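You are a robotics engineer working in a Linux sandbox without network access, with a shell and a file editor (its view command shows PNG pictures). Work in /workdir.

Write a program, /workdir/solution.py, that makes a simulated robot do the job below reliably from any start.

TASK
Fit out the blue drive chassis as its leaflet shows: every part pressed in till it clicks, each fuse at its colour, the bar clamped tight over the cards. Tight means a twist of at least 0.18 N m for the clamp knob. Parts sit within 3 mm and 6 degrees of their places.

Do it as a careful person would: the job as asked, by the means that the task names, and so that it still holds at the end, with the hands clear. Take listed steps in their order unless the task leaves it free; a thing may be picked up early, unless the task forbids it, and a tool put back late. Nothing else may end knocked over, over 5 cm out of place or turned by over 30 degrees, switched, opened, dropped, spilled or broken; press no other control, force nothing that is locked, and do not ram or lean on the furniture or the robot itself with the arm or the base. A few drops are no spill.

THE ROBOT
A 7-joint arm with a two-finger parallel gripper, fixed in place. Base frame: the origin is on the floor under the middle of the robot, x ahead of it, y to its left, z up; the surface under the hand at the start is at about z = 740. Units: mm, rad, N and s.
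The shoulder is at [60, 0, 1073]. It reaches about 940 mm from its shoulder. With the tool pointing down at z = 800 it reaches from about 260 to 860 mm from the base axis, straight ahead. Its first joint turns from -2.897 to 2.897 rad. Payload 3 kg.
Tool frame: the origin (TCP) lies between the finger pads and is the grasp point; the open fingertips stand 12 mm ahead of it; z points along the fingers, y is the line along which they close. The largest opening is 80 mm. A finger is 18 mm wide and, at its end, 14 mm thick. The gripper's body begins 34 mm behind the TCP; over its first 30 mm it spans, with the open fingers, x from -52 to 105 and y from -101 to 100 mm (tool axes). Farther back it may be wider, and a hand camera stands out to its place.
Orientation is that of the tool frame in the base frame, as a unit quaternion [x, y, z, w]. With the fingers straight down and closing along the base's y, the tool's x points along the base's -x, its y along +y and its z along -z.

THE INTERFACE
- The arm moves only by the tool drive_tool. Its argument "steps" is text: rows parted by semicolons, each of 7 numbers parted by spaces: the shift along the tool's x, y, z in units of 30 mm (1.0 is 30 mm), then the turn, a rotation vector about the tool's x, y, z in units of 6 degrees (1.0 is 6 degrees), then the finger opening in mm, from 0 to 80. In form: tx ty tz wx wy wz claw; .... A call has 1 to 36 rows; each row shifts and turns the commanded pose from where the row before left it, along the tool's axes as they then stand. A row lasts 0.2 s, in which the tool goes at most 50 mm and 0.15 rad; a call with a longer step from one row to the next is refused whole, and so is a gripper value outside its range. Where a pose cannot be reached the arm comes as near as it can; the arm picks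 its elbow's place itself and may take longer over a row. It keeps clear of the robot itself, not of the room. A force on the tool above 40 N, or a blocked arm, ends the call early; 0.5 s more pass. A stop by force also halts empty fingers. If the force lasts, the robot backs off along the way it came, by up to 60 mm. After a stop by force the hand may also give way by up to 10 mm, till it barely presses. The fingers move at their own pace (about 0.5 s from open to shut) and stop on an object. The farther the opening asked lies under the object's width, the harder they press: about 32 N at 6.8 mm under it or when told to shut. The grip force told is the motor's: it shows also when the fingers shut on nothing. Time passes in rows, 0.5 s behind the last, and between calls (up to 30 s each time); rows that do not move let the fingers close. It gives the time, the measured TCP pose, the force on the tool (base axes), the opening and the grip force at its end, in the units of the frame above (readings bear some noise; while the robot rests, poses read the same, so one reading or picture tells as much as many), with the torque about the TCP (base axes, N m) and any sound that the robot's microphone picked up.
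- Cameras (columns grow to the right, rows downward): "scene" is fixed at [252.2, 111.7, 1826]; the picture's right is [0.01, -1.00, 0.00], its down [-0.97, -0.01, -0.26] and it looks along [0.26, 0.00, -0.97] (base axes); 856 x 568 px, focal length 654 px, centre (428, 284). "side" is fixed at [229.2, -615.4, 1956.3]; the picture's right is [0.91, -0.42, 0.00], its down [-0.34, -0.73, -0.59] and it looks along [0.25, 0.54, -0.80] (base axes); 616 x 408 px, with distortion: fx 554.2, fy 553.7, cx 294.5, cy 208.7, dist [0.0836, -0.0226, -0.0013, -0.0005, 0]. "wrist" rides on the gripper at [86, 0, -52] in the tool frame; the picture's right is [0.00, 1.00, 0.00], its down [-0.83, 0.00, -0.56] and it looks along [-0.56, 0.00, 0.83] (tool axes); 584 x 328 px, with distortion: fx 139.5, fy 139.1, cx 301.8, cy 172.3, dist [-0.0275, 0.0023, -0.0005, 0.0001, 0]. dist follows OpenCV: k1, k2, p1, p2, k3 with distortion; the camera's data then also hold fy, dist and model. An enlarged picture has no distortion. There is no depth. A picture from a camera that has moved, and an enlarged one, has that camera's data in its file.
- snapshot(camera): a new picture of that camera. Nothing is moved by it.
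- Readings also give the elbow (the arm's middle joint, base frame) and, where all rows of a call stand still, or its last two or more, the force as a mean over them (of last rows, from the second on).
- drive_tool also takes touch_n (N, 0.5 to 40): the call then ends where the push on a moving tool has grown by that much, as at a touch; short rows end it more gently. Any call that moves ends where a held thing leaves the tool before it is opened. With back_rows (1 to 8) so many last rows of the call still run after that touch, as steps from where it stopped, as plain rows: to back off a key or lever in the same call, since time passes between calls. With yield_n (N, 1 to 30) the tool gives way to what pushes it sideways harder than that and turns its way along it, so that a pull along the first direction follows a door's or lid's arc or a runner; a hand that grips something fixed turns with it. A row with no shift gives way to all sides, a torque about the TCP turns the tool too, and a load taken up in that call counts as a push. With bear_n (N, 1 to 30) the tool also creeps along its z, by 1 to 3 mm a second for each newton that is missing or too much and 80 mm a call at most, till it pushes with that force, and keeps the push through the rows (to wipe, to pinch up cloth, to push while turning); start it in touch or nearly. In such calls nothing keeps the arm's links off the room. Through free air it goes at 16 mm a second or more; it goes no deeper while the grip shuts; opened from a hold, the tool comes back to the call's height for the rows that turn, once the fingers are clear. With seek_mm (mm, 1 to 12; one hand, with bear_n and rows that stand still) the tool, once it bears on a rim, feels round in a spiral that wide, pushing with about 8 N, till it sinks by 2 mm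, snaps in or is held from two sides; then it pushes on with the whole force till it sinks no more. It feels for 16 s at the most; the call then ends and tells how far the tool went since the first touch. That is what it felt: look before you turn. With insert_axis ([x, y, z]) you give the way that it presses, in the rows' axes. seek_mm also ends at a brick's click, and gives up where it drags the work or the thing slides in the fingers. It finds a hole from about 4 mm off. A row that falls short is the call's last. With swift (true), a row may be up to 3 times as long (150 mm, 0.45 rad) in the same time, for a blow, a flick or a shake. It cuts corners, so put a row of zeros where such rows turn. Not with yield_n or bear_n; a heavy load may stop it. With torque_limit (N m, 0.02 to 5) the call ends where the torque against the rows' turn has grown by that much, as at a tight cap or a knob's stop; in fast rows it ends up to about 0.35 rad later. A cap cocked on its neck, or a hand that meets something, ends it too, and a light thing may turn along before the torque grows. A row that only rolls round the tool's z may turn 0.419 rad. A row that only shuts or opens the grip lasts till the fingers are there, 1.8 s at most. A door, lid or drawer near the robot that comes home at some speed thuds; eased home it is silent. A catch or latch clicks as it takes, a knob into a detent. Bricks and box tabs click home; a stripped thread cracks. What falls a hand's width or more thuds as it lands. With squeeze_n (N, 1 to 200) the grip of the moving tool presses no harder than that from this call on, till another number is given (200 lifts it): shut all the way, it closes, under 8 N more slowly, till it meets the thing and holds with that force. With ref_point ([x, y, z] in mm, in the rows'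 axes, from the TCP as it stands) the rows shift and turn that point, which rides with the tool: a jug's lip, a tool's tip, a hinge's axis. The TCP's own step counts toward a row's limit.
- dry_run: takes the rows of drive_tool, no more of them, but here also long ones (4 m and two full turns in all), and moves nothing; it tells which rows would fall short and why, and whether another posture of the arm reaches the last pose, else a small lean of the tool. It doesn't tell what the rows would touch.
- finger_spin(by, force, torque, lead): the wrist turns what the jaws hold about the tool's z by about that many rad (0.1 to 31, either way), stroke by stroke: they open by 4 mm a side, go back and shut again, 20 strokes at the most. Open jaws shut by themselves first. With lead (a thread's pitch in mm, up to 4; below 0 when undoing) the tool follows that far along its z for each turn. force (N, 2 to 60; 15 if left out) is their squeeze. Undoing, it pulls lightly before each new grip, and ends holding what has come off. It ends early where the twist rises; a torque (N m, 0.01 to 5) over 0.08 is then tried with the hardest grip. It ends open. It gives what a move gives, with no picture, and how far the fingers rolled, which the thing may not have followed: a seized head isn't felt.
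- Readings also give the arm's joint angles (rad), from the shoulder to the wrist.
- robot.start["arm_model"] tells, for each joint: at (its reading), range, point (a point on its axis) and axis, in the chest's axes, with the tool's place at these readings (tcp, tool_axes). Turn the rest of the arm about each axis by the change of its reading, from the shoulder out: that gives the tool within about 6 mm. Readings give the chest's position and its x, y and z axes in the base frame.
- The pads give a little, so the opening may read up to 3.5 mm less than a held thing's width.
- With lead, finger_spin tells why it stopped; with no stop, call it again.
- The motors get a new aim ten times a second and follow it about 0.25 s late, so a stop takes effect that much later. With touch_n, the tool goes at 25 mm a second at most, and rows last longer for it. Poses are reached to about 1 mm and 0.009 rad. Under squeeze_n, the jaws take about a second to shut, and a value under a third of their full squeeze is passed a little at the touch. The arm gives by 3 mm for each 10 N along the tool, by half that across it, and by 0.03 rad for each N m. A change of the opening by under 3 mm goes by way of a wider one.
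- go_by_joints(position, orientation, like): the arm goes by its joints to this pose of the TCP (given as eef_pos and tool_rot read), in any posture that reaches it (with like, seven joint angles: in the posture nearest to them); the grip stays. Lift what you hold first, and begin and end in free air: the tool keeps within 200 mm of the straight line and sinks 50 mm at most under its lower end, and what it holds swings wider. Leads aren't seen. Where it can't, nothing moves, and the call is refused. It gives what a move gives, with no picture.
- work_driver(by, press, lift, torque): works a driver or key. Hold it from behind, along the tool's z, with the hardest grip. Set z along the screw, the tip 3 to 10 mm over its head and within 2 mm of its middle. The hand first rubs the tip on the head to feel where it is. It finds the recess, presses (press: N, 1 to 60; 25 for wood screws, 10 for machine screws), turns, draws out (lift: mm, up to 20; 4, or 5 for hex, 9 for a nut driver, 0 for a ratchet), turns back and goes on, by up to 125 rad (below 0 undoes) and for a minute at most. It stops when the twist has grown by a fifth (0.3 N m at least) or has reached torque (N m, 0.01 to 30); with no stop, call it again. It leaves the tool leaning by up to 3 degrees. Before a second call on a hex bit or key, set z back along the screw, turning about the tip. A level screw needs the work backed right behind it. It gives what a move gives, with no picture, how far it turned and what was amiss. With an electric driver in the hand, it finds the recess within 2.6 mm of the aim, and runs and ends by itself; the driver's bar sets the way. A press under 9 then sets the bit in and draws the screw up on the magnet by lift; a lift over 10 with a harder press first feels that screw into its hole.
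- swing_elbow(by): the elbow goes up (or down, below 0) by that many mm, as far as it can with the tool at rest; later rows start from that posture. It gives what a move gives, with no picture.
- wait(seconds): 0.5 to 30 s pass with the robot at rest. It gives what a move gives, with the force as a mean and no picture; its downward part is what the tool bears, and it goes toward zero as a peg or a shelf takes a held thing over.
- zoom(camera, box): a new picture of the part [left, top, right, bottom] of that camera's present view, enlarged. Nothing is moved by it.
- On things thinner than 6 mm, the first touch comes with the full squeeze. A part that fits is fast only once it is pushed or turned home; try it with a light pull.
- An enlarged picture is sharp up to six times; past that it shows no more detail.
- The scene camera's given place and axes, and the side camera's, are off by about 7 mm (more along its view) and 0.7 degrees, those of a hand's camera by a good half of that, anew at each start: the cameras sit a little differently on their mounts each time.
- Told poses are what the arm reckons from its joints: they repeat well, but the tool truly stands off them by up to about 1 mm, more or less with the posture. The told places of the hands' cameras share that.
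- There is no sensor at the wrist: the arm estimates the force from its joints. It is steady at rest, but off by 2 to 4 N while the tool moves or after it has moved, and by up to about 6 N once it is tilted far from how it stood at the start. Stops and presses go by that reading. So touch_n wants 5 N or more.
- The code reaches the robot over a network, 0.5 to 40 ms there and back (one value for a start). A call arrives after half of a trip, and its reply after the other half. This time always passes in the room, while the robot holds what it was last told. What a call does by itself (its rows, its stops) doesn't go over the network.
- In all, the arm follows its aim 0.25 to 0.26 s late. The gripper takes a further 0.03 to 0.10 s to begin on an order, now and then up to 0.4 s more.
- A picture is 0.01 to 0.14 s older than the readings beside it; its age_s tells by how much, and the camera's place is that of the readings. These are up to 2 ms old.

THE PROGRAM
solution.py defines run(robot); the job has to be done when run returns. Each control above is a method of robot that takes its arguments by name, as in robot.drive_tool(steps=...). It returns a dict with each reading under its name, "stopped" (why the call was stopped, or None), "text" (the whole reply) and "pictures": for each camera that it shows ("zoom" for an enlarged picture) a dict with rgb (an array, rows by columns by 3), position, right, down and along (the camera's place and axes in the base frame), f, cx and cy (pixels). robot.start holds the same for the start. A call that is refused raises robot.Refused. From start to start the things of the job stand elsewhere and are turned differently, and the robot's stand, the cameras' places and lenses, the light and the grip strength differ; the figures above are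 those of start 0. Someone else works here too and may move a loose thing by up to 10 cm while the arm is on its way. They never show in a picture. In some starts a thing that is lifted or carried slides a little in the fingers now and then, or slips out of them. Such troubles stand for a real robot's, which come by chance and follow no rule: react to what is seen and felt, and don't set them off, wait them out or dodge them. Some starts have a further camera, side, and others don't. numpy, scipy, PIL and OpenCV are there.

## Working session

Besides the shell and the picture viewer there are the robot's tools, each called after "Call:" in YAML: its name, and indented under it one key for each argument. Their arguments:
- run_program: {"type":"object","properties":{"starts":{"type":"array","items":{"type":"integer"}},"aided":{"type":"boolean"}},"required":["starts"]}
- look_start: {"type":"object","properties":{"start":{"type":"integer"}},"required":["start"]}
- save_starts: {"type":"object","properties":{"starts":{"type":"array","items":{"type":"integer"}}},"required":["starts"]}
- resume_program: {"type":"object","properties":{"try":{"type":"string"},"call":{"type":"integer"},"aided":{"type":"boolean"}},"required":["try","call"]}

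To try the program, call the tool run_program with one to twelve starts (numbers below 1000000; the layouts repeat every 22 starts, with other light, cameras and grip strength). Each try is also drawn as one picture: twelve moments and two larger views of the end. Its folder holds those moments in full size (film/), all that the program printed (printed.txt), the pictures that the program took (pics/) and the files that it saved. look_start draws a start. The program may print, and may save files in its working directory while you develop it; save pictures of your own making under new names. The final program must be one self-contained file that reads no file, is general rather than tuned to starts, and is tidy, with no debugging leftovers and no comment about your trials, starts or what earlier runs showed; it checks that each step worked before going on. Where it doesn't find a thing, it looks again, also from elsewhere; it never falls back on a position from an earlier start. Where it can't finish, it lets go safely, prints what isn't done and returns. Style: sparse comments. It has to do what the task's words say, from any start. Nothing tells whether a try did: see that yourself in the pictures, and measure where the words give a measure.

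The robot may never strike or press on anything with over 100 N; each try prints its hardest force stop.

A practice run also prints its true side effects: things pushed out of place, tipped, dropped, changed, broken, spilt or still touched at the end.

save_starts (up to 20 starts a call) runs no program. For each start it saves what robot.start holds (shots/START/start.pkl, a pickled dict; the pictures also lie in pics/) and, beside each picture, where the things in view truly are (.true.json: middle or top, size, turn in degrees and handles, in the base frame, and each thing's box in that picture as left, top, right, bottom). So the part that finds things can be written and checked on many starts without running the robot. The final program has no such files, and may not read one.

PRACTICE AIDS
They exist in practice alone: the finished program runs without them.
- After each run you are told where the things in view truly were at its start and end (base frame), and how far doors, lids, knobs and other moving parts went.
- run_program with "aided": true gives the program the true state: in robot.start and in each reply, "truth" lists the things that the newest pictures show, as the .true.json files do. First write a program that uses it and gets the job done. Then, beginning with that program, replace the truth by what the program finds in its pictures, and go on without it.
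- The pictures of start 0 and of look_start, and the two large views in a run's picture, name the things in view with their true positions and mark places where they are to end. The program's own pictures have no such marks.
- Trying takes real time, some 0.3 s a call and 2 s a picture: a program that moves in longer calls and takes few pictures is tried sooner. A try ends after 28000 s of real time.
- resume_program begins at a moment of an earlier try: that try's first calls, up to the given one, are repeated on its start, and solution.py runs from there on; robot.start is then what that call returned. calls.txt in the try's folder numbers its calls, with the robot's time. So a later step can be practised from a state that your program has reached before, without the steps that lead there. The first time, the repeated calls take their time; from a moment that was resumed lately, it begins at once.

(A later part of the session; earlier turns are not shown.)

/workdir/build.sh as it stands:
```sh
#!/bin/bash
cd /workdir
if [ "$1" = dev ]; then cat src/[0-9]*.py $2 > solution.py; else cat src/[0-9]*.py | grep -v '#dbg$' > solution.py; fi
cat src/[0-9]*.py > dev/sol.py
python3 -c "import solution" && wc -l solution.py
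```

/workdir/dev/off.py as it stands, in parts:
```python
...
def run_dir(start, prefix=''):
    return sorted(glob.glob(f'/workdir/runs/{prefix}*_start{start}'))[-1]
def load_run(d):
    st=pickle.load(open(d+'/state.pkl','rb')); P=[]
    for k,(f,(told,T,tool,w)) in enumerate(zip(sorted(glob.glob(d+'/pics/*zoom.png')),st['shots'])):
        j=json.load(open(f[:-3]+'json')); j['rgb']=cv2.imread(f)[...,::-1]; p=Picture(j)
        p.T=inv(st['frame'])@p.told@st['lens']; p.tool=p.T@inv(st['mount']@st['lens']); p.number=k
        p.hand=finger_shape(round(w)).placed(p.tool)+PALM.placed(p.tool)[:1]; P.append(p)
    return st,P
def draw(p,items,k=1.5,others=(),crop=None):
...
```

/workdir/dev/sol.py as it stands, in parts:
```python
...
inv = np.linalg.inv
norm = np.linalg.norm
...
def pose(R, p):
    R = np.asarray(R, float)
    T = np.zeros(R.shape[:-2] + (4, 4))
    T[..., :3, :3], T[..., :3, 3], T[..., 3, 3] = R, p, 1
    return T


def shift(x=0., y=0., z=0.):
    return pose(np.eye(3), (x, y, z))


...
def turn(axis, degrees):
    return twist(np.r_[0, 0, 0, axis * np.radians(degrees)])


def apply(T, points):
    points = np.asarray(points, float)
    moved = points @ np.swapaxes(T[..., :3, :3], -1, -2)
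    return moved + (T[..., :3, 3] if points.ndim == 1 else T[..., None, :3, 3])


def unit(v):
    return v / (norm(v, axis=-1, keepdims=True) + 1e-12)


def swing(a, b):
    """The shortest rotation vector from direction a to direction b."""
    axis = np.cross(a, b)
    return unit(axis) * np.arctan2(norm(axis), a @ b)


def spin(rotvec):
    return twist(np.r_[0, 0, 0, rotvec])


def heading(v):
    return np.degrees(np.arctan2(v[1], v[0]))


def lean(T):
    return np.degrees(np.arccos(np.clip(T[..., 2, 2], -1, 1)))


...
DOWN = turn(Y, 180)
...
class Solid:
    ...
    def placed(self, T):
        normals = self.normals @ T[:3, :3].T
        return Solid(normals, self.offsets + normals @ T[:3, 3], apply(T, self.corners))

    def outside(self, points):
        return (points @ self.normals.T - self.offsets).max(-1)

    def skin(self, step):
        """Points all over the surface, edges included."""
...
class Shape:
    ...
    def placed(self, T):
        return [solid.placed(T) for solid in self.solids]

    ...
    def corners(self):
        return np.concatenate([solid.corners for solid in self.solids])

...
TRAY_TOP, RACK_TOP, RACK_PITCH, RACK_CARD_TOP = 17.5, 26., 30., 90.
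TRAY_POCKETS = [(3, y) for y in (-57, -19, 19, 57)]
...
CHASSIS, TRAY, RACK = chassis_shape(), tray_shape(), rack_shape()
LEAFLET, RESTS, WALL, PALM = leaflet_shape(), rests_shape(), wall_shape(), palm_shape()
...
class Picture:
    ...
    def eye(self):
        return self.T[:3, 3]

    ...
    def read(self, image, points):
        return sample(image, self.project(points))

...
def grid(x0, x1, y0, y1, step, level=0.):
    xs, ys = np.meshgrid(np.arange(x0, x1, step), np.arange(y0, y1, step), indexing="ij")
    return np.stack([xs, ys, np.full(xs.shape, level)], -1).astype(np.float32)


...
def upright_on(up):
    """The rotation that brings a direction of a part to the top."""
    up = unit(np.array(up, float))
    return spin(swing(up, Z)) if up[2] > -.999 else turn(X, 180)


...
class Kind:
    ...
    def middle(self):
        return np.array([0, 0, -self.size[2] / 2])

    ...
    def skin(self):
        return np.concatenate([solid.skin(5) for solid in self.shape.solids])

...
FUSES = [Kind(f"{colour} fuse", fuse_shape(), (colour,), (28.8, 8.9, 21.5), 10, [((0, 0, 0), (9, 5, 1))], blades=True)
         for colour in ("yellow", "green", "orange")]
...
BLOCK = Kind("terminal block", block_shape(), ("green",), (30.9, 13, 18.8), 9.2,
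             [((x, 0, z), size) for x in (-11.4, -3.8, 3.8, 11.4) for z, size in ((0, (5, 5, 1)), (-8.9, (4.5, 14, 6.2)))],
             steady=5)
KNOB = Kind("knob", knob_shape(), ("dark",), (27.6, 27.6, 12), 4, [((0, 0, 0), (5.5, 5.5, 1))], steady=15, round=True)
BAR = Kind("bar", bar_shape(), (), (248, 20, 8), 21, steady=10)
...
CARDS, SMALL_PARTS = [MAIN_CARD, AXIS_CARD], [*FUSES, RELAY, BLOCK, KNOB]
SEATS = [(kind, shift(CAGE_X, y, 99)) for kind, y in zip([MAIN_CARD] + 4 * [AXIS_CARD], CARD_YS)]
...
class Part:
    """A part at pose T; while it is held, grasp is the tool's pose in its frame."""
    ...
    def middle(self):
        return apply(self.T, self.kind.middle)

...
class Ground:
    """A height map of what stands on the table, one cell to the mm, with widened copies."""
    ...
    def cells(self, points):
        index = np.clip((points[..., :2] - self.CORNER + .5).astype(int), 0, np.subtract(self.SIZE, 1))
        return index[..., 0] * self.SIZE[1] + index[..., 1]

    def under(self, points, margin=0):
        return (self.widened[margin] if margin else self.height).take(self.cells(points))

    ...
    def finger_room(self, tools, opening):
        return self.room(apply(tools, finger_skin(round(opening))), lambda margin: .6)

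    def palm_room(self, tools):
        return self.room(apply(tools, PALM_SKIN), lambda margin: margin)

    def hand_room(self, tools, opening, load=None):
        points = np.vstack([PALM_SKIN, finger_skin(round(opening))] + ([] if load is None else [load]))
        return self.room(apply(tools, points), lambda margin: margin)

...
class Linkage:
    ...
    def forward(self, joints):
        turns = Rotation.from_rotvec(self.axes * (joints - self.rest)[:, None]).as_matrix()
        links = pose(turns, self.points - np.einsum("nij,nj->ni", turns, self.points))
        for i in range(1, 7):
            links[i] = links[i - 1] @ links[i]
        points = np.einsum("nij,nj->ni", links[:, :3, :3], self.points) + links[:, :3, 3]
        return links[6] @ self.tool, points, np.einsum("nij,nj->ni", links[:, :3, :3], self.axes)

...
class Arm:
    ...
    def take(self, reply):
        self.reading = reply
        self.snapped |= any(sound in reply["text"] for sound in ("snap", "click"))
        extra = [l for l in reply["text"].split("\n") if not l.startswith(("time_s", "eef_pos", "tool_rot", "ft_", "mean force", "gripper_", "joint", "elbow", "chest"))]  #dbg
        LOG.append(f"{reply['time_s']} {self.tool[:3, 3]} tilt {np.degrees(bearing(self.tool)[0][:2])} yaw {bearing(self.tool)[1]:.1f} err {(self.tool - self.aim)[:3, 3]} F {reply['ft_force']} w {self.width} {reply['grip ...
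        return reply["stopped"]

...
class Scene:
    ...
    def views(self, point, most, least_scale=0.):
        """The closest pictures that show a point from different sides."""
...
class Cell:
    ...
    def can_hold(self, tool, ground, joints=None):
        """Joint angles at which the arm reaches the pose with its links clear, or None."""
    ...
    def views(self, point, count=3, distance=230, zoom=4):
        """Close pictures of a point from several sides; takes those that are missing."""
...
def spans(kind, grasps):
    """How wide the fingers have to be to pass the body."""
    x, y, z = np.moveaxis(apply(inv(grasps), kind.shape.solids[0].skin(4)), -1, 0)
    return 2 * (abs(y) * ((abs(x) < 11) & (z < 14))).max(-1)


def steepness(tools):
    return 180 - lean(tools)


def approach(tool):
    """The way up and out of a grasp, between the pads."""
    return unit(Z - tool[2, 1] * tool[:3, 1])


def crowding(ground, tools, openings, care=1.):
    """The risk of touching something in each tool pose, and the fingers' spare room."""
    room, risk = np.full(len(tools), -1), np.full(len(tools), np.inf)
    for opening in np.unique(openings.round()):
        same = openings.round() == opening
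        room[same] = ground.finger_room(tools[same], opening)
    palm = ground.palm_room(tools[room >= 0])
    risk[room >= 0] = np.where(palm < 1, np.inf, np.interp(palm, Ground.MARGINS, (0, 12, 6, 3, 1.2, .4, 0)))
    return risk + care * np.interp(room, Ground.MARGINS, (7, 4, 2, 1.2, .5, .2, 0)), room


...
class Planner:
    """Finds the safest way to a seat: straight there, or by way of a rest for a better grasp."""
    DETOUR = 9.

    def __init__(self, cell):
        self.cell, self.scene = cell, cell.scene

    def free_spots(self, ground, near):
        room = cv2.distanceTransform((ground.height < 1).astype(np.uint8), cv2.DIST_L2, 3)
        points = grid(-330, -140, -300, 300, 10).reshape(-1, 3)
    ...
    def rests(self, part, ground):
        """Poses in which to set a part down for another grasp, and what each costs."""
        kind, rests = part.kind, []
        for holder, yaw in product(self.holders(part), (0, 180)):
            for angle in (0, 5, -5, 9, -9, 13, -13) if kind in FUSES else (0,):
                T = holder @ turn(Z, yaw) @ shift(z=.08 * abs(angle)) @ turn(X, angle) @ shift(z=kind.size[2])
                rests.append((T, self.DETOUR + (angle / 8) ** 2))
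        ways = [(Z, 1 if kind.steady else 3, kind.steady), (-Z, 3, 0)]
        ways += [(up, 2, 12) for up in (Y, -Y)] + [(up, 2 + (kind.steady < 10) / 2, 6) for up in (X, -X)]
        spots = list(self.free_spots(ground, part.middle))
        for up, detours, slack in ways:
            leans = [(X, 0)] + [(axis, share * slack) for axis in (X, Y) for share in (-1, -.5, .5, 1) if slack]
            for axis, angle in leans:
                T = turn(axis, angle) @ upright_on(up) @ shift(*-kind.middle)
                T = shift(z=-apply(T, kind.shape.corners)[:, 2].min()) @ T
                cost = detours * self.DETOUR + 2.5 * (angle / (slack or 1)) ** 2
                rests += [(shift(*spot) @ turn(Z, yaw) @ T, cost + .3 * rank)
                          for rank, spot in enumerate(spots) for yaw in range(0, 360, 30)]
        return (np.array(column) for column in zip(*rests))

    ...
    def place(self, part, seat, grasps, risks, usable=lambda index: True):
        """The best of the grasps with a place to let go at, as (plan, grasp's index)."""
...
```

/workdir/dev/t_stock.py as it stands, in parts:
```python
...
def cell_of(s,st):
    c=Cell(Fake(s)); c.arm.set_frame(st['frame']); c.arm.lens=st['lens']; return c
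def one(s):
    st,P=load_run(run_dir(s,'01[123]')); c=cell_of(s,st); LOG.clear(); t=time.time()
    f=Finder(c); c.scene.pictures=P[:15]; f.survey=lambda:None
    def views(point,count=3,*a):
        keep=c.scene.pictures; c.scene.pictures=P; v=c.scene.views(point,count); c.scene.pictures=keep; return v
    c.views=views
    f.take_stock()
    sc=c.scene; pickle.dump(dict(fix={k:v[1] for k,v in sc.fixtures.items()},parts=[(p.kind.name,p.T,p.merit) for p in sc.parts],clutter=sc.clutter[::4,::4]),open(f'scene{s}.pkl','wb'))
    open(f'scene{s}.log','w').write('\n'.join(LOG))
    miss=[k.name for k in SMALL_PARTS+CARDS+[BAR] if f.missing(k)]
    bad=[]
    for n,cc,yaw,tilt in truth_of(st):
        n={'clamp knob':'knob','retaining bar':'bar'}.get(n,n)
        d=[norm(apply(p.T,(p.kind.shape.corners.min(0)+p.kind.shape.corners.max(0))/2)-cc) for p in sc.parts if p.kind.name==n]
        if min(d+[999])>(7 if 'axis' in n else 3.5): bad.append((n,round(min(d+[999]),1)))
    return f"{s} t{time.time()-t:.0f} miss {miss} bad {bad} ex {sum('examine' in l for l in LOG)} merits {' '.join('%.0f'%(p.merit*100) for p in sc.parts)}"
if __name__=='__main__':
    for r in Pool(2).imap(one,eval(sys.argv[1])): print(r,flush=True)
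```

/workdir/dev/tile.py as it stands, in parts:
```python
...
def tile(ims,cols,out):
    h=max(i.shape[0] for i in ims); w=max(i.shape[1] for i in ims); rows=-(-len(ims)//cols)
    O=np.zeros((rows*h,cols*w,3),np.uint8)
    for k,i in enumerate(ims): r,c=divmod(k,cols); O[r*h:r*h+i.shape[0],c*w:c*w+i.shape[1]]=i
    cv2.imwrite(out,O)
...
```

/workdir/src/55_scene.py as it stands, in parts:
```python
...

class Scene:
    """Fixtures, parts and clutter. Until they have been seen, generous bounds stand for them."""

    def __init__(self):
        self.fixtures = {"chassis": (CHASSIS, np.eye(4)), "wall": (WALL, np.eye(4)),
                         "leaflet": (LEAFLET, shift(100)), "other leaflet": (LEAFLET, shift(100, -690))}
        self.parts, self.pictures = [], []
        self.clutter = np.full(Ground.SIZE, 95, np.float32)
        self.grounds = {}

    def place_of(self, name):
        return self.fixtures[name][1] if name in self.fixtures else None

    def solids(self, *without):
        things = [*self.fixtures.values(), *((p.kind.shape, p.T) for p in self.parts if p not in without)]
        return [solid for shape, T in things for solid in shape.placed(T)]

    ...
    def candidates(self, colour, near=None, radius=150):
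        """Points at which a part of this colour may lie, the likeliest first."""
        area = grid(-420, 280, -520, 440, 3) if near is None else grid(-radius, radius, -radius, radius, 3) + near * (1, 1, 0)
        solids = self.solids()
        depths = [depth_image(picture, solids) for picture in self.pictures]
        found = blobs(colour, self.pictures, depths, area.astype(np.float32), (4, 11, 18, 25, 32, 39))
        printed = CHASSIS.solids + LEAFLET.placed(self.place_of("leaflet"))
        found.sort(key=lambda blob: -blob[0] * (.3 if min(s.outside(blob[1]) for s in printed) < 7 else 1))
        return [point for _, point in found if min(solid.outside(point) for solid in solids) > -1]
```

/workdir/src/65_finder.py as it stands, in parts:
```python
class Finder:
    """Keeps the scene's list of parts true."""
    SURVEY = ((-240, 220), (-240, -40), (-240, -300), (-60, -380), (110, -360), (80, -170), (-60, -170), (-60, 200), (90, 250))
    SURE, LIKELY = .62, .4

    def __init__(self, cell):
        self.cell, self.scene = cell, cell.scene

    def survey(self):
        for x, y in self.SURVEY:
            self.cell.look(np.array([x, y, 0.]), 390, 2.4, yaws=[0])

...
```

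View /workdir/pics/a.png

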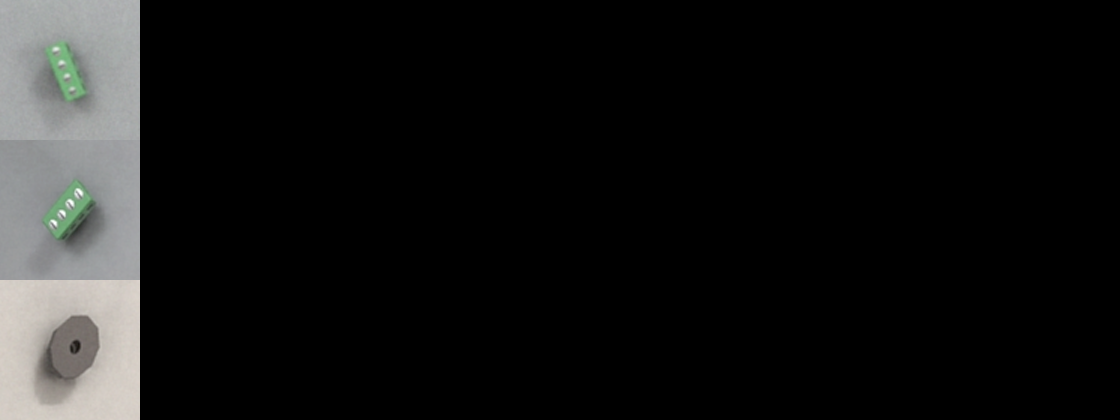

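```bash
cd /workdir && python3 - <<'EOF'
s=open('src/65_finder.py').read()
s=s.replace('''    SURVEY = ((-240, 220), (-240, -40), (-240, -300), (-60, -380), (110, -360), (80, -170), (-60, -170), (-60, 200), (90, 250))
''','''    SURVEY = ((-240, 310), (-240, 90), (-240, -130), (-240, -350), (-60, -390), (110, -360),
              (80, -170), (-60, -170), (-60, 180), (-50, 360), (90, 250))
''')
open('src/65_finder.py','w').write(s)
s=open('src/55_scene.py').read()
s=s.replace('''        printed = CHASSIS.solids + LEAFLET.placed(self.place_of("leaflet"))
        found.sort(key=lambda blob: -blob[0] * (.3 if min(s.outside(blob[1]) for s in printed) < 7 else 1))
''','''        leaflet = LEAFLET.placed(self.place_of("leaflet"))[0]
        found.sort(key=lambda blob: -blob[0] * (.3 if over_chassis(blob[1]) or leaflet.outside(blob[1]) < 7 else 1))
''')
s=s.replace('''class Scene:''','''def over_chassis(point):
    return CHASSIS.solids[2].outside(point * (1, 1, 0) + Z) < 0


class Scene:''')
open('src/55_scene.py','w').write(s)
EOF
./build.sh dev && cd dev && cat > t_plan.py <<'EOF'
from t_stock import *
K={k.name:k for k in SMALL_PARTS+CARDS+[BAR]}
SH={'chassis':CHASSIS,'wall':WALL,'leaflet':LEAFLET,'other leaflet':LEAFLET,'tray':TRAY,'rack':RACK,'rests':RESTS}
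def load(s):
    st=pickle.load(open(run_dir(s,'01[123]')+'/state.pkl','rb')); c=cell_of(s,st); D=pickle.load(open(f'scene{s}.pkl','rb')); sc=c.scene
    sc.fixtures={k:(SH[k],T) for k,T in D['fix'].items()}; sc.parts=[Part(K[n],T,m) for n,T,m in D['parts']]
    cl=D['clutter'].copy(); cl[cl==55]=0
    sc.clutter=cv2.resize(cl,Ground.SIZE[::-1],interpolation=cv2.INTER_NEAREST); return c
def desc(p,part):
    g=p.grasp; ax='XY'[int(abs(g[1,1])>.7)]
    return f"[{p.cost:.1f} {ax} t{steepness(p.pick):.0f} o{p.opening:.0f}->{'home' if p.home else 'up%.0f@%.0f,%.0f'%(lean(p.place),*p.place[:2,3])} t{steepness(p.place@g):.0f}]"
def one(s):
    c=load(s); sc=c.scene; pl=Planner(c); out=[]; t=time.time()
    for kind,seat in SEATS:
        line=[]
        for step in range(4):
            P=[p for p in sc.parts if p.kind is kind and not p.fitted]
            if not P: break
            plans=[(pl.plan(p,seat),p) for p in P]; plans=[x for x in plans if x[0]]
            if not plans or min(x[0].cost for x in plans)>26:
                plans+=[x for x in [(pl.plan(p,seat,(-45,-30,-20,-10,10,20,30)),p) for p in P] if x[0]]; line.append('turn')
            if not plans: line.append(f'NONE {[(p.middle.round(),p.T[2,:3]) for p in P]}'); sc.parts.remove(P[0]); sc.parts.append(Part(kind,seat,fitted=True)); break
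            plan,part=min(plans,key=lambda x:x[0].cost); line.append(desc(plan,part)+(f"{part.middle.round()}{part.T[2,:3]}" if plan.cost>8 and not step else ''))
            part.T=plan.place
            if plan.home: part.fitted=True; break
            up=np.eye(3)[abs(part.T[2,:3]).argmax()]; lev=swing(part.T[:3,:3]@up*np.sign(part.T[2,:3]@up),Z)
            part.T=shift(*part.middle)@spin(lev)@shift(*-part.middle)@part.T
        if len(line)>1 or (line and (not plans or plan.cost>6)) or s==VERB: out.append(f"   {kind.name}: {' '.join(line)}")
    return f"{s} t{time.time()-t:.0f}\n"+'\n'.join(out)
VERB=0
if __name__=='__main__':
    for r in Pool(2).imap(one,eval(sys.argv[1])): print(re.sub(r'(?<=\S) +',' ',r),flush=True)
EOF
OMP_NUM_THREADS=1 timeout 200 python3 t_stock.py "[19,20,21,10]"; OMP_NUM_THREADS=1 timeout 350 python3 t_plan.py "[0,1]"
```

```text
1801 solution.py
19 t25 miss [] bad [] ex 17 merits 82 83 75 74 73 84 87 115 114 112 116 81 64 79 78 89 97
20 t21 miss [] bad [] ex 11 merits 80 86 69 73 76 81 72 111 113 116 120 95 78 89 78 91 91
21 t22 miss [] bad [] ex 13 merits 79 78 81 84 77 78 97 86 117 122 116 115 84 79 84 86 80
10 t24 miss [] bad [] ex 13 merits 72 72 67 65 71 87 86 113 113 113 88 111 79 80 76 89 95
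0 t89
   main card: [1.6 X t2 o52->home t0]
   axis card: [1.6 X t2 o52->home t0]
   axis card: [0.4 Y t2 o24->home t0]
   axis card: [1.6 X t3 o52->home t0]
   axis card: [0.4 Y t2 o24->home t0]
   yellow fuse: [0.0 Y t1 o21->home t0]
   green fuse: [20.5 X t5 o41->up84@-309,-300 t1][ -37. -375. 5.][-0.01 1. 0.01] [17.8 X t45 o41->up9@-24,-243 t36] [1.1 Y t5 o21->home t5]
   orange fuse: [1.1 Y t5 o21->home t5]
   relay: [0.5 Y t1 o40->home t0]
   relay: [19.7 Y t10 o40->up90@-307,-290 t10][ 122. -227. 13.][ 1. -0.01 -0. ] [12.4 Y t55 o40->home t35]
   terminal block: [3.1 Y t5 o25->home t5]
   terminal block: [4.0 Y t1 o25->home t0]
   terminal block: [9.0 X t1 o43->up0@-240,-210 t0][-224. -206. 19.][-0. -0.02 1. ] [9.0 Y t0 o25->up0@-250,-210 t0] [9.0 Y t0 o25->up0@-250,-210 t0] [9.0 Y t0 o25->up0@-250,-210 t0]
   terminal block: [0.0 Y t0 o25->home t0]
   bar: [9.0 Y t2 o24->home t0][-151. 7. 15.][ 0. -0.03 1. ]
   knob: [0.1 Y t2 o40->home t0]
   knob: [0.5 X t4 o39->home t5]
1 t90
   yellow fuse: turn NONE [(array([ -35., -162., 9.]), array([-0. , 0.95, 0.33]))]
   orange fuse: [18.4 X t25 o41->up9@-1,-275 t56][-224. -36. 5.][ 0.01 1. -0.04] [1.1 Y t5 o21->home t5]
   terminal block: [9.0 X t1 o43->up0@-250,-120 t0][-195. -119. 19.][ 0. -0.01 1. ] [9.0 Y t0 o25->up0@-250,-120 t0] [9.0 Y t0 o25->up0@-250,-120 t0] [9.0 Y t0 o25->up0@-250,-120 t0]
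```

```bash
cd /workdir && cat > src/70_planner.py <<'EOF'
# ---------------------------------------------------------------- choosing grasps and places

STEEPEST, DETOUR = 56, 9.
PROUD = {BLOCK: 6.5, KNOB: 0.}


@dataclass
class Grasps:
    """Tool poses in a part's frame, the width that each must span, and the risk in each."""
    poses: np.ndarray
    widths: np.ndarray
    risks: np.ndarray

    def __getitem__(self, which):
        return Grasps(self.poses[which], self.widths[which], self.risks[which])

    def thinned(self):
        """The indices of a few of the best grasps from each direction."""
        families = {}
        for i in np.argsort(self.risks):
            families.setdefault(tuple(self.poses[i, :3, :3].round(2).ravel()), []).append(i)
        return np.array([i for members in families.values() for i in members[:7:3]][:400])


@lru_cache(None)
def grasps_of(kind):
    """All the ways to have both pads on the body and nothing else against the hand."""
    pad = grid(-8, 9, -5, 11, 1).reshape(-1, 3)[:, (0, 2, 1)]
    offsets = np.array([shift(x, 0, z) for x in range(-10, 11, 2) for z in range(-22, 3)])
    holds = np.concatenate([turn(Y, angle) @ DOWN @ offsets for angle in range(-180, 180, 5)])
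    x, _, z = np.moveaxis(apply(holds, pad).astype(np.float32), -1, 0)
    rows = []
    for side in range(1 if kind.round or kind is BAR else 2):
        breadth, width = 9 if kind.round else kind.size[side], kind.size[1 - side]
        touching = (abs(x) <= breadth / 2) & (abs(z) <= kind.size[2] / 2)
        area = touching.sum(1) + 1e-3
        risks = 2 * np.maximum(min(200, .9 * area.max()) / area - 1, 0) + 2.5 * (width > breadth + 1) * (not kind.round)
        risks += .2 * abs((x * touching).sum(1) / area) + .02 * abs(holds[:, 0, 3])
        poses, risks = shift(*kind.middle) @ turn(Z, 90 * side) @ holds[area > 35], risks[area > 35]
        across, along, ahead = np.moveaxis(apply(inv(poses), kind.skin[::2]), -1, 0)
        clear = ~((abs(across) < 10) & (abs(along) > width / 2 + .5) & (ahead < 13) | (abs(across) < 25) & (ahead < -30)).any(1)
        rows += [(turn(Z, yaw) @ poses[clear], np.full(clear.sum(), width), risks[clear])
                 for yaw in range(0, 360, 36 if kind.round else 180)]
    return Grasps(*(np.concatenate(column) for column in zip(*rows)))


def spans(part, tools):
    """How wide the fingers have to be to pass the body."""
    x, y, z = np.moveaxis(apply(inv(tools) @ part.T, part.kind.shape.solids[0].skin(5)), -1, 0)
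    return 2 * (abs(y) * ((abs(x) < 12) & (z < 15))).max(-1)


def steepness(tools):
    return 180 - lean(tools)


def approach(tool):
    """The way up and out of a grasp, between the pads."""
    return unit(Z - tool[2, 1] * tool[:3, 1])


def crowding(ground, tools, openings, care=1.):
    """The risk of touching something in each tool pose, and the fingers' spare room."""
    room, risk = np.full(len(tools), -1), np.full(len(tools), np.inf)
    for opening in np.unique(openings.round()):
        same = openings.round() == opening
        room[same] = ground.finger_room(tools[same], opening)
    palm = ground.palm_room(tools[room >= 0])
    risk[room >= 0] = np.where(palm < 1, np.inf, np.interp(palm, Ground.MARGINS, (0, 12, 6, 3, 1.2, .4, 0)))
    return risk + care * np.interp(room, Ground.MARGINS, (7, 4, 2, 1.2, .5, .2, 0)), room


@dataclass
class Plan:
    """Place is the part's pose where it is let go; pick is the tool's pose where it is taken."""
    cost: float
    index: int
    place: np.ndarray
    home: bool
    grasp: np.ndarray = None
    pick: np.ndarray = None
    opening: float = 0.


class Planner:
    """Finds the safest way to a seat: straight there, or by way of a rest for a better grasp."""

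    def __init__(self, cell):
        self.cell, self.scene = cell, cell.scene
        self.least = {}

    def free_spots(self, ground, near):
        room = cv2.distanceTransform((ground.height < 1).astype(np.uint8), cv2.DIST_L2, 3)
        points = grid(-330, -140, -300, 300, 10).reshape(-1, 3)
        merit = np.minimum(room.take(ground.cells(points)), 110) - .06 * norm(points - near, axis=1)
        for _ in range(3):
            spot = points[merit.argmax()]
            merit[norm(points - spot, axis=1) < 70] = -np.inf
            yield spot

    def holders(self, part):
        """Empty places that keep a part upright, as poses of its body's bottom."""
        tray, rack = self.scene.place_of("tray"), self.scene.place_of("rack")
        places = []
        if part.kind in FUSES and tray is not None:
            places = [tray @ shift(x, y, TRAY_TOP) for x, y in TRAY_POCKETS]
        if part.kind in CARDS and rack is not None:
            places = [rack @ shift(0, k * RACK_PITCH, RACK_CARD_TOP - part.kind.size[2]) for k in range(-2, 3)]
        others = [solid for other in self.scene.parts if other is not part for solid in other.solids]
        return [T for T in places if all(solid.outside(T[:3, 3]) > 12 for solid in others)]

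    def rests(self, part, ground):
        """Poses in which to set a part down for another grasp, and what each costs."""
        kind, rests = part.kind, []
        for holder, yaw in product(self.holders(part), (0, 180)):
            for angle in (0, 5, -5, 9, -9, 13, -13) if kind in FUSES else (0,):
                T = holder @ turn(Z, yaw) @ shift(z=.08 * abs(angle)) @ turn(X, angle) @ shift(z=kind.size[2])
                rests.append((T, DETOUR + (angle / 8) ** 2))
        ways = [(Z, 1 if kind.steady else 3, kind.steady), (-Z, 3, 0)]
        ways += [(up, 2, 12) for up in (Y, -Y)] + [(up, 2 + (kind.steady < 10) / 2, 6) for up in (X, -X)]
        spots = list(self.free_spots(ground, part.middle))
        for up, detours, slack in ways:
            leans = [(X, 0)] + [(axis, share * slack) for axis in (X, Y) for share in (-1, -.5, .5, 1) if slack]
            for axis, angle in leans:
                T = turn(axis, angle) @ upright_on(up) @ shift(*-kind.middle)
                T = shift(z=-apply(T, kind.shape.corners)[:, 2].min()) @ T
                cost = detours * DETOUR + 2.5 * (angle / (slack or 1)) ** 2
                rests += [(shift(*spot) @ turn(Z, yaw) @ T, cost + .3 * rank)
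                          for rank, spot in enumerate(spots) for yaw in range(0, 360, 30)]
        return (np.array(column) for column in zip(*rests))

    def can_right(self, kind, T, ground):
        """Whether the hand would have room for the steep grasp that stands the part up from this pose."""
        tool = shift(*apply(T, kind.middle) * (1, 1, 0) + 17 * Z) @ turn(Z, heading(T[:3, 2])) @ turn(Y, 46) @ DOWN
        return abs(T[2, 2]) > .8 or (ground.hand_room(shift(z=6) @ tool[None], 40)[0] >= 3
                                     and self.cell.can_hold(tool, ground) is not None)

    def pair(self, kind, grasps, places, costs, ground, home, usable, bound=99.):
        """The best of the grasps with the best of the places, if they cost less than the bound."""
        raised = shift(z=PROUD.get(kind, 4.) if home else 0) @ places
        tilts = np.degrees(np.arccos(np.clip(-places[:, 2, :3] @ grasps.poses[:, :3, 2].T, -1, 1)))
        i, j = np.nonzero(tilts < STEEPEST)
        palms = apply(grasps.poses, PALM.corners[:40])
        above = np.einsum("nk,npk->np", raised[i, 2, :3], palms[j]).min(1) + raised[i, 2, 3] > 1
        i, j = i[above], j[above]
        floors = costs[i] + grasps.risks[j] + (tilts[i, j] / (10 if home else 35)) ** 2
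        order, best = np.argsort(floors)[:9000], None
        for first in range(0, len(order), 500):
            batch = order[first:first + 500]
            if floors[batch[0]] > bound:
                break
            tools = raised[i[batch]] @ grasps.poses[j[batch]]
            totals = floors[batch] + crowding(ground, tools, grasps.widths[j[batch]] + 2.4, .4 if home else 1)[0]
            totals += abs(np.arctan2(tools[:, 1, 0], -tools[:, 0, 0])) / (1 if home else 7)
            for k in np.argsort(totals)[:60]:
                place, index = places[i[batch[k]]], j[batch[k]]
                if totals[k] < bound and usable(index) and self.cell.can_hold(tools[k], ground) is not None:
                    if self.can_right(kind, place, ground):
                        best, bound = Plan(totals[k], index, place, home, grasps.poses[index]), totals[k]
        return best

    def homeward(self, kind, seat, grasps, ground, usable):
        """The best way into the seat; its cost is counted from that of the ideal grasp."""
        period = 36 if kind.round else 180 if kind.symmetric else 360
        seats = np.array([seat @ turn(Z, yaw) for yaw in range(0, 360, period)])
        key = seat.tobytes()
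        if key not in self.least:
            ideal = self.pair(kind, grasps_of(kind), seats[:1], np.zeros(1), ground, True, lambda index: True)
            self.least[key] = ideal.cost if ideal else 0
        return self.pair(kind, grasps, seats, np.full(len(seats), -self.least[key]), ground, True, usable)

    def place(self, part, seat, grasps, usable=lambda index: True):
        """The best of the grasps, and where to let go with it."""
        ground = self.scene.ground(part)
        plan = None if seat is None else self.homeward(part.kind, seat, grasps, ground, usable)
        if plan is None or plan.cost > DETOUR + grasps.risks.min():
            few = grasps.thinned()
            detour = self.pair(part.kind, grasps[few], *self.rests(part, ground), ground, False,
                               lambda index: usable(few[index]), plan.cost if plan else 99)
            if detour:
                plan, detour.index = detour, few[detour.index]
        return plan

    def plan(self, part, seat, turns=(0,), shunned=()):
        """How to take a part and where to let it go. The closing fingers may level it, or turn it by these angles."""
        ground = self.scene.ground(part)
        up = np.eye(3)[abs(part.T[2, :3]).argmax()]
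        levelling = swing(part.T[:3, :3] @ up * np.sign(part.T[2, :3] @ up), Z)
        rows = []
        for nudge in [np.radians(angle) * Z for angle in turns] + [levelling] * int(norm(levelling) > .03):
            nudged, grasps = shift(*part.middle) @ spin(nudge) @ shift(*-part.middle) @ part.T, grasps_of(part.kind)
            grasps = grasps[grasps.poses[:, :3, 2] @ nudged[2, :3] < -np.cos(np.radians(STEEPEST))]
            grasps = grasps[ground.under(apply(nudged @ grasps.poses, 12 * Z)) < apply(nudged @ grasps.poses, 12 * Z)[:, 2]]
            tools = nudged @ grasps.poses
            widths = spans(part, tools) if nudge.any() else grasps.widths
            risks, room = crowding(ground, tools, widths + 3)
            risks += grasps.risks + (steepness(tools) / 35) ** 2 + 12 * norm(nudge) + 15 * abs(tools[:, 2, 1])
            for tool in shunned:
                risks += 4 * (abs(tools - tool)[:, :3, :3].max((1, 2)) < .2) * (norm((tools - tool)[:, :3, 3], axis=1) < 12)
            columns = grasps.poses, grasps.widths, risks, tools, widths + 3 + np.clip(room, 0, 9)
            rows.append([column[np.isfinite(risks)] for column in columns])
        *columns, tools, openings = (np.concatenate(column) for column in zip(*rows))

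        @lru_cache(None)
        def usable(i):
            way_in = np.array([shift(*approach(tools[i]) * back) @ tools[i] for back in (6, 15, 30)])
            return ground.finger_room(way_in, openings[i]).min() >= 0 and self.cell.can_hold(tools[i], ground) is not None

        plan = self.place(part, seat, Grasps(*columns), usable) if len(tools) else None
        if plan:
            plan.pick, plan.opening = tools[plan.index], openings[plan.index]
        return plan


EOF
./build.sh dev && cd dev && python3 - <<'EOF'
s=open('t_plan.py').read()
s=s.replace("plans=[(pl.plan(p,seat),p) for p in P]; plans=[x for x in plans if x[0]]","""plans=[]
            for p in sorted(P,key=lambda p:lean(p.T)):
                x=pl.plan(p,seat)
                if x: plans.append((x,p))
                if x and x.cost<3: break""")
s=s.replace("plan.cost>6)","plan.cost>4)")
open('t_plan.py','w').write(s)
EOF
OMP_NUM_THREADS=1 timeout 570 python3 t_plan.py "range(22)"
```

```text
1821 solution.py
0 t46
   main card: [4.4 Y t2 o16->home t0]
   axis card: [2.7 Y t3 o17->home t0]
   axis card: [0.5 Y t0 o25->home t0]
   axis card: [3.2 Y t5 o17->home t5]
   axis card: [0.5 Y t0 o24->home t0]
   yellow fuse: [0.1 Y t1 o21->home t0]
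   green fuse: [23.0 X t5 o41->up84@-309,-300 t1][ -37. -375. 5.][-0.01 1. 0.01] [20.9 X t40 o41->up13@-24,-241 t37] [0.0 Y t5 o21->home t5]
   orange fuse: [0.1 Y t5 o21->home t5]
   relay: [0.1 Y t1 o40->home t0]
   relay: [19.7 Y t10 o40->up90@-307,-290 t10][ 122. -227. 13.][ 1. -0.01 -0. ] [13.6 Y t30 o40->up6@-321,-290 t54] [0.0 Y t0 o40->home t0]
   terminal block: [0.1 Y t5 o25->home t5]
   terminal block: [0.3 Y t1 o25->home t0]
   terminal block: [0.7 Y t1 o25->home t0]
   terminal block: [0.3 Y t1 o25->home t0]
   bar: [10.2 Y t10 o28->home t10][-151. 7. 15.][ 0. -0.03 1. ]
   knob: [0.6 X t4 o39->home t5]
   knob: [0.1 Y t2 o40->home t0]
1 t37
   main card: [4.3 Y t1 o16->home t0]
   axis card: [4.4 X t2 o52->home t0]
   yellow fuse: turn NONE [(array([ -35., -162., 9.]), array([-0. , 0.95, 0.33]))]
   orange fuse: [20.9 X t25 o41->up9@-1,-275 t56][-224. -36. 5.][ 0.01 1. -0.04] [0.0 Y t5 o21->home t5]
2 t87
   main card: [5.5 Y t10 o16->home t10]
   axis card: [10.3 Y t20 o16->home t20][-27. 306. 80.][0. 0.04 1. ]
   axis card: [17.2 X t52 o52->up0@-33,277 t50][-20. 335. 80.][-0. 0.03 1. ] [1.7 Y t10 o24->home t10]
   green fuse: [22.1 X t1 o41->up90@-269,-200 t0][-189. -360. 6.][-0.01 1. 0.01] [22.0 X t0 o41->up90@-269,-200 t0] [22.0 X t0 o41->up90@-269,-200 t0] [22.0 X t0 o41->up90@-269,-200 t0]
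   relay: [9.1 Y t25 o40->home t25][ 219. -322. 22.][-0.01 0.01 1. ]
   terminal block: [11.7 X t1 o42->up0@-290,-70 t0][-227. -303. 17.][-0. -0.01 1. ] [0.0 Y t0 o25->home t0]
   terminal block: turn NONE [(array([ 229., -265., 18.]), array([ 0.01, -0. , 1. ])), (array([ -33., -171., 19.]), array([-0.01, -0.01, 1. ]))]
   terminal block: turn NONE [(array([ -33., -171., 19.]), array([-0.01, -0.01, 1. ]))]
   bar: turn [9.9 Y t2 o55->home t0][-168. -35. 15.][-0. -0.03 1. ]
3 t72
   main card: [4.6 Y t2 o16->home t0]
   axis card: [4.4 X t2 o52->home t0]
   green fuse: [22.0 X t1 o41->up90@-229,-300 t0][ -76. -375. 5.][0. 1. 0.01] [22.0 X t0 o41->up90@-229,-300 t0] [22.0 X t0 o41->up90@-229,-300 t0] [22.0 X t0 o41->up90@-229,-300 t0]
   orange fuse: turn NONE [(array([ -65., -168., 5.]), array([ 0. , -1. , -0.03]))]
   relay: [10.4 X t21 o40->up0@-260,-170 t20][ 133. -395. 22.][0. 0.02 1. ] [0.0 Y t0 o40->home t0]
   knob: turn NONE [(array([132., 310., 11.]), array([-0., -0., 1.]))]
4 t58
   main card: [4.3 Y t1 o16->home t0]
   axis card: [4.3 Y t1 o16->home t0]
   axis card: [4.4 X t2 o52->home t0]
   orange fuse: [22.0 X t0 o41->up90@-229,-180 t0][-163. -157. 4.][-0. 1. 0.] [22.0 X t0 o41->up90@-229,-180 t0] [22.0 X t0 o41->up90@-229,-180 t0] [22.0 X t0 o41->up90@-229,-180 t0]
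   terminal block: [13.3 X t1 o39->up0@-280,-300 t0][ 58. -376. 17.][ 0.01 -0.01 1. ] [0.0 Y t0 o25->home t0]
   terminal block: turn NONE [(array([ 29., -172., 16.]), array([ 1. , -0. , -0.01])), (array([ -64., -170., 18.]), array([-0. , -0.04, 1. ]))]
   terminal block: turn NONE [(array([ -64., -170., 18.]), array([-0. , -0.04, 1. ]))]
   bar: [11.0 Y t11 o26->home t10][-171. 44. 15.][ 0.01 -0.04 1. ]
5 t69
   main card: [4.7 X t1 o52->home t0]
   axis card: [13.1 X t22 o52->up0@-43,328 t20][-44. 327. 80.][-0. 0.04 1. ] [12.8 X t20 o52->up0@-88,251 t20] [0.0 Y t0 o24->home t0]
   green fuse: turn [30.5 X t2 o37->up90@-319,-10 t0][-228. -172. 4.][0.03 1. 0.01] [22.0 X t0 o41->up90@-319,-10 t0] [22.0 X t0 o41->up90@-319,-10 t0] [22.0 X t0 o41->up90@-319,-10 t0]
   orange fuse: turn NONE [(array([ -69., -167., 6.]), array([ 0.02, -1. , 0. ]))]
   terminal block: [12.7 X t1 o39->up0@-330,-150 t0][-289. -240. 17.][-0.01 -0. 1. ] [0.0 Y t0 o25->home t0]
   terminal block: [13.0 X t10 o43->up0@-270,230 t10][ 132. -257. 19.][-0.01 -0.01 1. ] [0.0 Y t0 o25->home t0]
   terminal block: [7.5 X t16 o37->home t15]
6 t96
   main card: [4.4 Y t1 o16->home t0]
   green fuse: turn [34.8 X t17 o32->up90@-309,-300 t20][ -23. -391. 5.][-0. 1. -0.05] [22.0 X t0 o41->up90@-309,-300 t0] [22.0 X t0 o41->up90@-309,-300 t0] [22.0 X t0 o41->up90@-309,-300 t0]
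   relay: [11.7 X t25 o39->up0@-300,10 t25][ 168. -258. 22.][-0.01 -0. 1. ] [0.0 Y t0 o40->home t0]
   terminal block: [5.7 X t16 o43->home t15]
   knob: [10.3 X t25 o40->up0@-270,180 t25][107. 291. 11.][0. 0. 1.] [0.0 Y t0 o40->home t0]
7 t109
   main card: [4.7 X t2 o52->home t0]
   orange fuse: turn NONE [(array([ -68., -169., 6.]), array([ 0.02, -1. , 0. ]))]
   relay: [10.4 X t5 o40->up0@-310,-300 t5][ 135. -312. 23.][0. 0. 1.] [0.0 Y t0 o40->home t0]
   terminal block: [9.4 Y t0 o26->up0@-280,-40 t0][-254. -43. 19.][ 0.01 -0.03 1. ] [-0.0 Y t0 o25->home t0]
   knob: turn NONE [(array([143., 278., 11.]), array([-0.01, 0. , 1. ]))]
8 t52
   main card: [4.4 Y t0 o16->home t0]
   green fuse: [23.8 X t1 o41->up90@-319,-300 t0][ -81. -386. 5.][-0.01 -1. 0.01] [22.0 X t0 o41->up90@-319,-300 t0] [22.0 X t0 o41->up90@-319,-300 t0] [22.0 X t0 o41->up90@-319,-300 t0]
   bar: turn [7.9 Y t1 o42->home t0]
```

```bash
cd /workdir/dev; kill -- -$(cat /tmp/bash_jobs.1000/*/pid 2>/dev/null | tail -1) 2>/dev/null; cat > v_g.py <<'EOF'
from t_plan import *
ims=[]
for s in eval(sys.argv[1]):
    c=load(s); sc=c.scene; D=pickle.load(open(f'scene{s}.pkl','rb')); cl=cv2.resize(D['clutter'],Ground.SIZE[::-1],interpolation=cv2.INTER_NEAREST)
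    h=Ground(sc.solids()).height
    im=np.dstack([np.clip(h*2+60*(h>0),0,255),np.clip(h*2+60*(h>0),0,255),np.clip(cl*3+80*(cl>0),0,255)]).astype(np.uint8)[::-1,::-1][100:850,150:1250]
    ims.append(cv2.resize(im,None,fx=.62,fy=.62,interpolation=cv2.INTER_AREA))
tile(ims,2,'../pics/a.png')
EOF
python3 v_g.py "[0,2,3,7]"
```

```text
(no output)
```

View /workdir/pics/a.png

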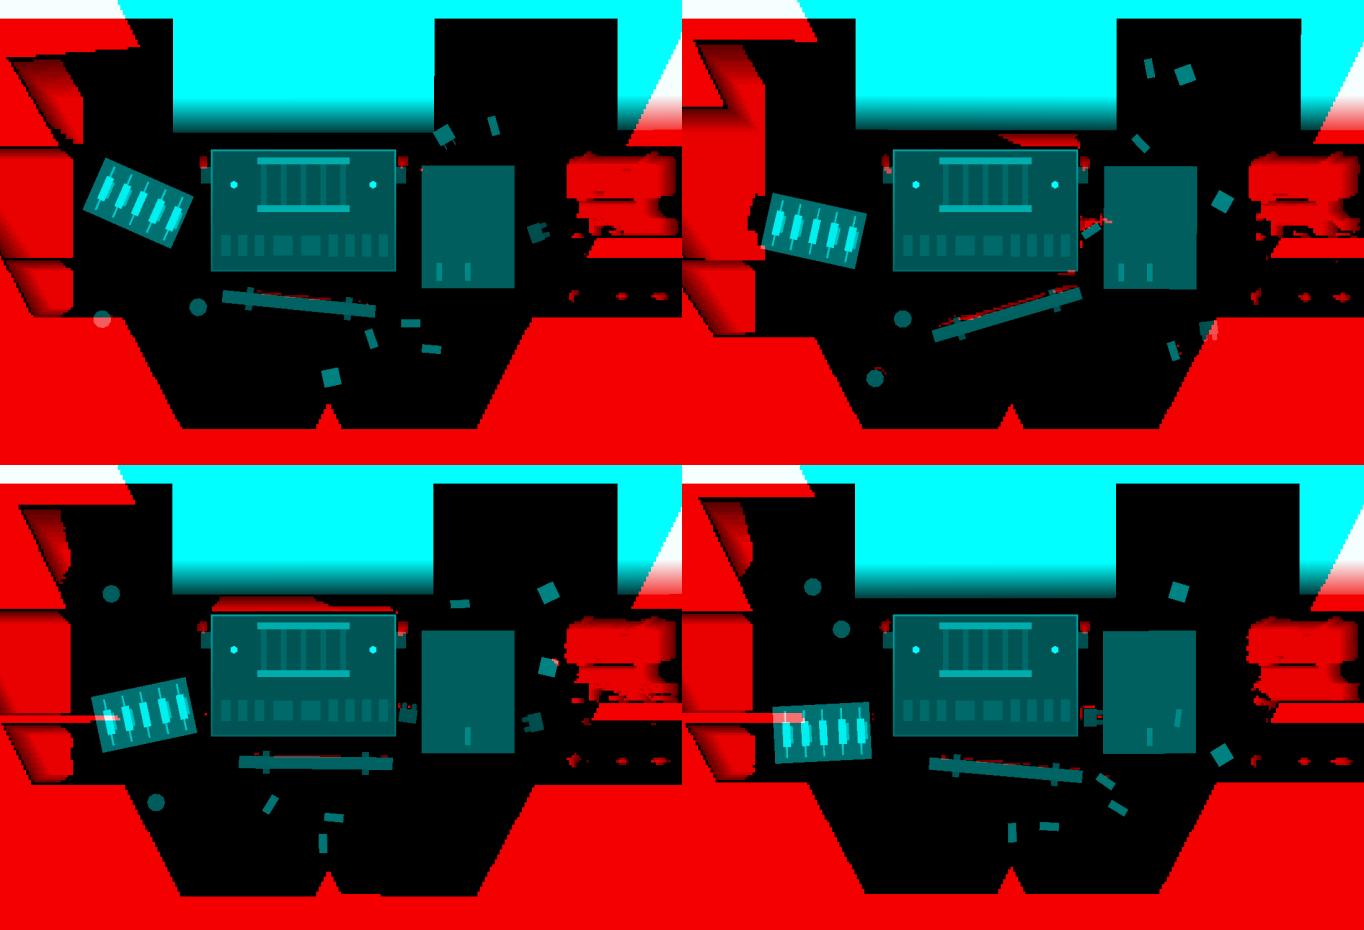

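```bash
cd /workdir/dev; cat > v2.py <<'EOF'
from t_plan import *
for s in range(22):
    c=load(s); L=c.arm.linkage; F=c.arm.frame
    tool,pts,ax=L.forward(L.rest)
    if s==0:
        print(L.low,L.high); print(apply(inv(tool),pts)); print(ax@tool[:3,:3])
        for q in (.3,.4,.45,.5,.55,.6,.8,1): j=L.rest.copy(); j[3]=q; _,p,_=L.forward(j); print(q,norm(p[5]-p[1]))
    far=[]
    for p in c.scene.parts:
        w=apply(F,p.middle)+210*Z-pts[1]; d=np.hypot(w[2],np.hypot(*w[:2])-88)
        if d>690: far.append((p.kind.name,round(d)))
    print(s,F[:3,3].round(),round(heading(F[:3,0])),pts[1].round(),far)
EOF
python3 v2.py
```

```text
[-2.86 -1.73 -2.86  0.1  -2.86 -0.58 -3.65] [2.86 1.73 2.86 3.04 2.86 3.12 2.08]
[[ 279.3  -329.78   58.93]
 [ 279.3  -329.78   58.93]
 [ 359.8  -419.61 -233.16]
 [ 310.42 -361.49 -264.67]
 [  57.4   -66.62 -206.99]
 [  57.4   -66.62 -206.99]
 [   0.01   -0.   -100.  ]]
[[ 0.   -0.   -1.  ]
 [ 0.74  0.67  0.  ]
 [ 0.25 -0.28 -0.92]
 [ 0.76  0.65  0.01]
 [-0.61  0.71  0.35]
 [ 0.76  0.65 -0.  ]
 [ 0.   -0.    1.  ]]
0.3 716.9582652344496
0.4 719.0401107270734
0.45 719.4129467990516
0.5 719.3399779798034
0.55 718.8212510309154
0.6 717.8570983886999
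0.8 709.5628661365022
1 694.2424795012276
0 [708. 125. 741.] 0 [  60.    0. 1073.] [('axis card', 702), ('axis card', 727), ('terminal block', 724), ('relay', 696)]
1 [ 660. -342.  740.] -45 [  60.    0. 1073.] [('axis card', 700), ('axis card', 705), ('main card', 710), ('axis card', 718), ('axis card', 726)]
2 [710. 278. 740.] 0 [  60.    0. 1073.] [('axis card', 692), ('axis card', 716), ('main card', 739), ('axis card', 764), ('axis card', 789), ('terminal block', 800), ('relay', 791)]
3 [710.  75. 741.] 0 [  60.    0. 1073.] [('terminal block', 705), ('relay', 765), ('knob', 791)]
4 [709. 124. 740.] 0 [  60.   -0. 1073.] [('axis card', 715), ('axis card', 742)]
5 [708. 277. 738.] 1 [  60.    0. 1073.] [('main card', 706), ('axis card', 733), ('axis card', 763), ('terminal block', 704), ('relay', 725)]
6 [707.  75. 739.] 0 [  60.    0. 1073.] [('terminal block', 744), ('knob', 759), ('relay', 755)]
7 [707.  76. 741.] 0 [  60.   -0. 1073.] [('knob', 705), ('knob', 785), ('relay', 736)]
8 [ 660. -341.  740.] -45 [  60.    0. 1073.] [('terminal block', 738), ('relay', 739), ('knob', 710)]
9 [377. 697. 741.] 45 [  60.   -0. 1073.] [('axis card', 706), ('main card', 727), ('axis card', 747), ('axis card', 768), ('terminal block', 757), ('relay', 810)]
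10 [708. 173. 741.] 0 [  60.    0. 1073.] [('knob', 747), ('relay', 703)]
11 [707. 175. 739.] 0 [  60.    0. 1073.] [('axis card', 694), ('main card', 702), ('axis card', 711), ('axis card', 721), ('terminal block', 709), ('relay', 766)]
12 [708. 175. 741.] 0 [  60.    0. 1073.] [('axis card', 700), ('axis card', 714), ('main card', 728), ('axis card', 743), ('axis card', 760), ('relay', 722)]
13 [482. 589. 742.] 45 [  60.    0. 1073.] [('main card', 691), ('axis card', 714), ('axis card', 738), ('terminal block', 755), ('terminal block', 726)]
14 [708.  74. 740.] 0 [  60.    0. 1073.] [('terminal block', 729)]
15 [ 589. -413.  740.] -45 [  60.   -0. 1073.] [('knob', 709), ('relay', 792)]
16 [707. 124. 741.] 0 [  60.    0. 1073.] [('terminal block', 700), ('relay', 721), ('knob', 771)]
17 [709.  76. 741.] 0 [  60.    0. 1073.] [('relay', 741)]
18 [484. 589. 741.] 45 [  60.    0. 1073.] [('axis card', 696), ('axis card', 707), ('main card', 718), ('axis card', 731), ('axis card', 744), ('terminal block', 782)]
19 [709. 276. 740.] 0 [  60.    0. 1073.] [('axis card', 709), ('knob', 707), ('relay', 734)]
20 [707.  75. 740.] 0 [  60.    0. 1073.] [('terminal block', 750)]
21 [708.  24. 741.] 0 [  60.    0. 1073.] [('terminal block', 733), ('terminal block', 756)]
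```

```bash
cd /workdir/dev; cat > v3.py <<'EOF'
from t_plan import *
ims=[]
for s,nm in ((1,'yellow'),(3,'orange'),(4,'terminal'),(2,'terminal'),(7,'orange')):
    st,P=load_run(run_dir(s,'01[123]')); c=load(s); sc=c.scene; sc.pictures=P
    for p in sc.parts:
        if nm in p.kind.name and -190<p.middle[1]<-150 and -110<p.middle[0]<110:
            print(s,p.kind.name,p.middle,p.T[:3,:3].T.ravel(),tw(sc.place_of('tray')))
            V=sc.views(p.middle,2); ims+=[draw(v,[(p.kind.shape,p.T),(CHASSIS,np.eye(4))],1.3,sc.solids(p)[len(CHASSIS.solids):],(p.middle,150)) for v in V]
tile(ims,4,'../pics/a.png')
EOF
python3 v3.py
```

```text
1 yellow fuse [ -35.07 -162.46    8.84] [-1.    0.02 -0.   -0.01 -0.33  0.95  0.02  0.95  0.33] [  -2.83 -259.28   -0.26   -0.03    0.04   -3.52]
3 orange fuse [ -65.12 -168.46    4.72] [ 0.15  0.99  0.    0.03 -0.   -1.   -0.99  0.15 -0.03] [ -26.48 -265.11   -0.31   -0.07    0.03    0.04]
4 terminal block [  29.2  -172.29   15.8 ] [-0.01  0.    1.   -0.3   0.95 -0.   -0.95 -0.3  -0.01] [ -27.38 -265.98   -0.44    0.1     0.03    0.06]
4 terminal block [ -63.56 -169.72   17.96] [ 0.01  1.   -0.   -1.    0.01 -0.04 -0.04  0.    1.  ] [ -27.38 -265.98   -0.44    0.1     0.03    0.06]
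2 terminal block [ -32.87 -170.55   18.9 ] [-0.56  0.83 -0.01 -0.83 -0.56 -0.01 -0.02 -0.    1.  ] [ -27.96 -266.     -0.39   -0.03   -0.04   -0.04]
7 orange fuse [ -67.73 -168.88    5.95] [ 1.    0.01  0.02  0.02  0.   -1.   -0.01  1.    0.  ] [ -27.01 -264.91    0.02   -0.     -0.01    0.05]
```

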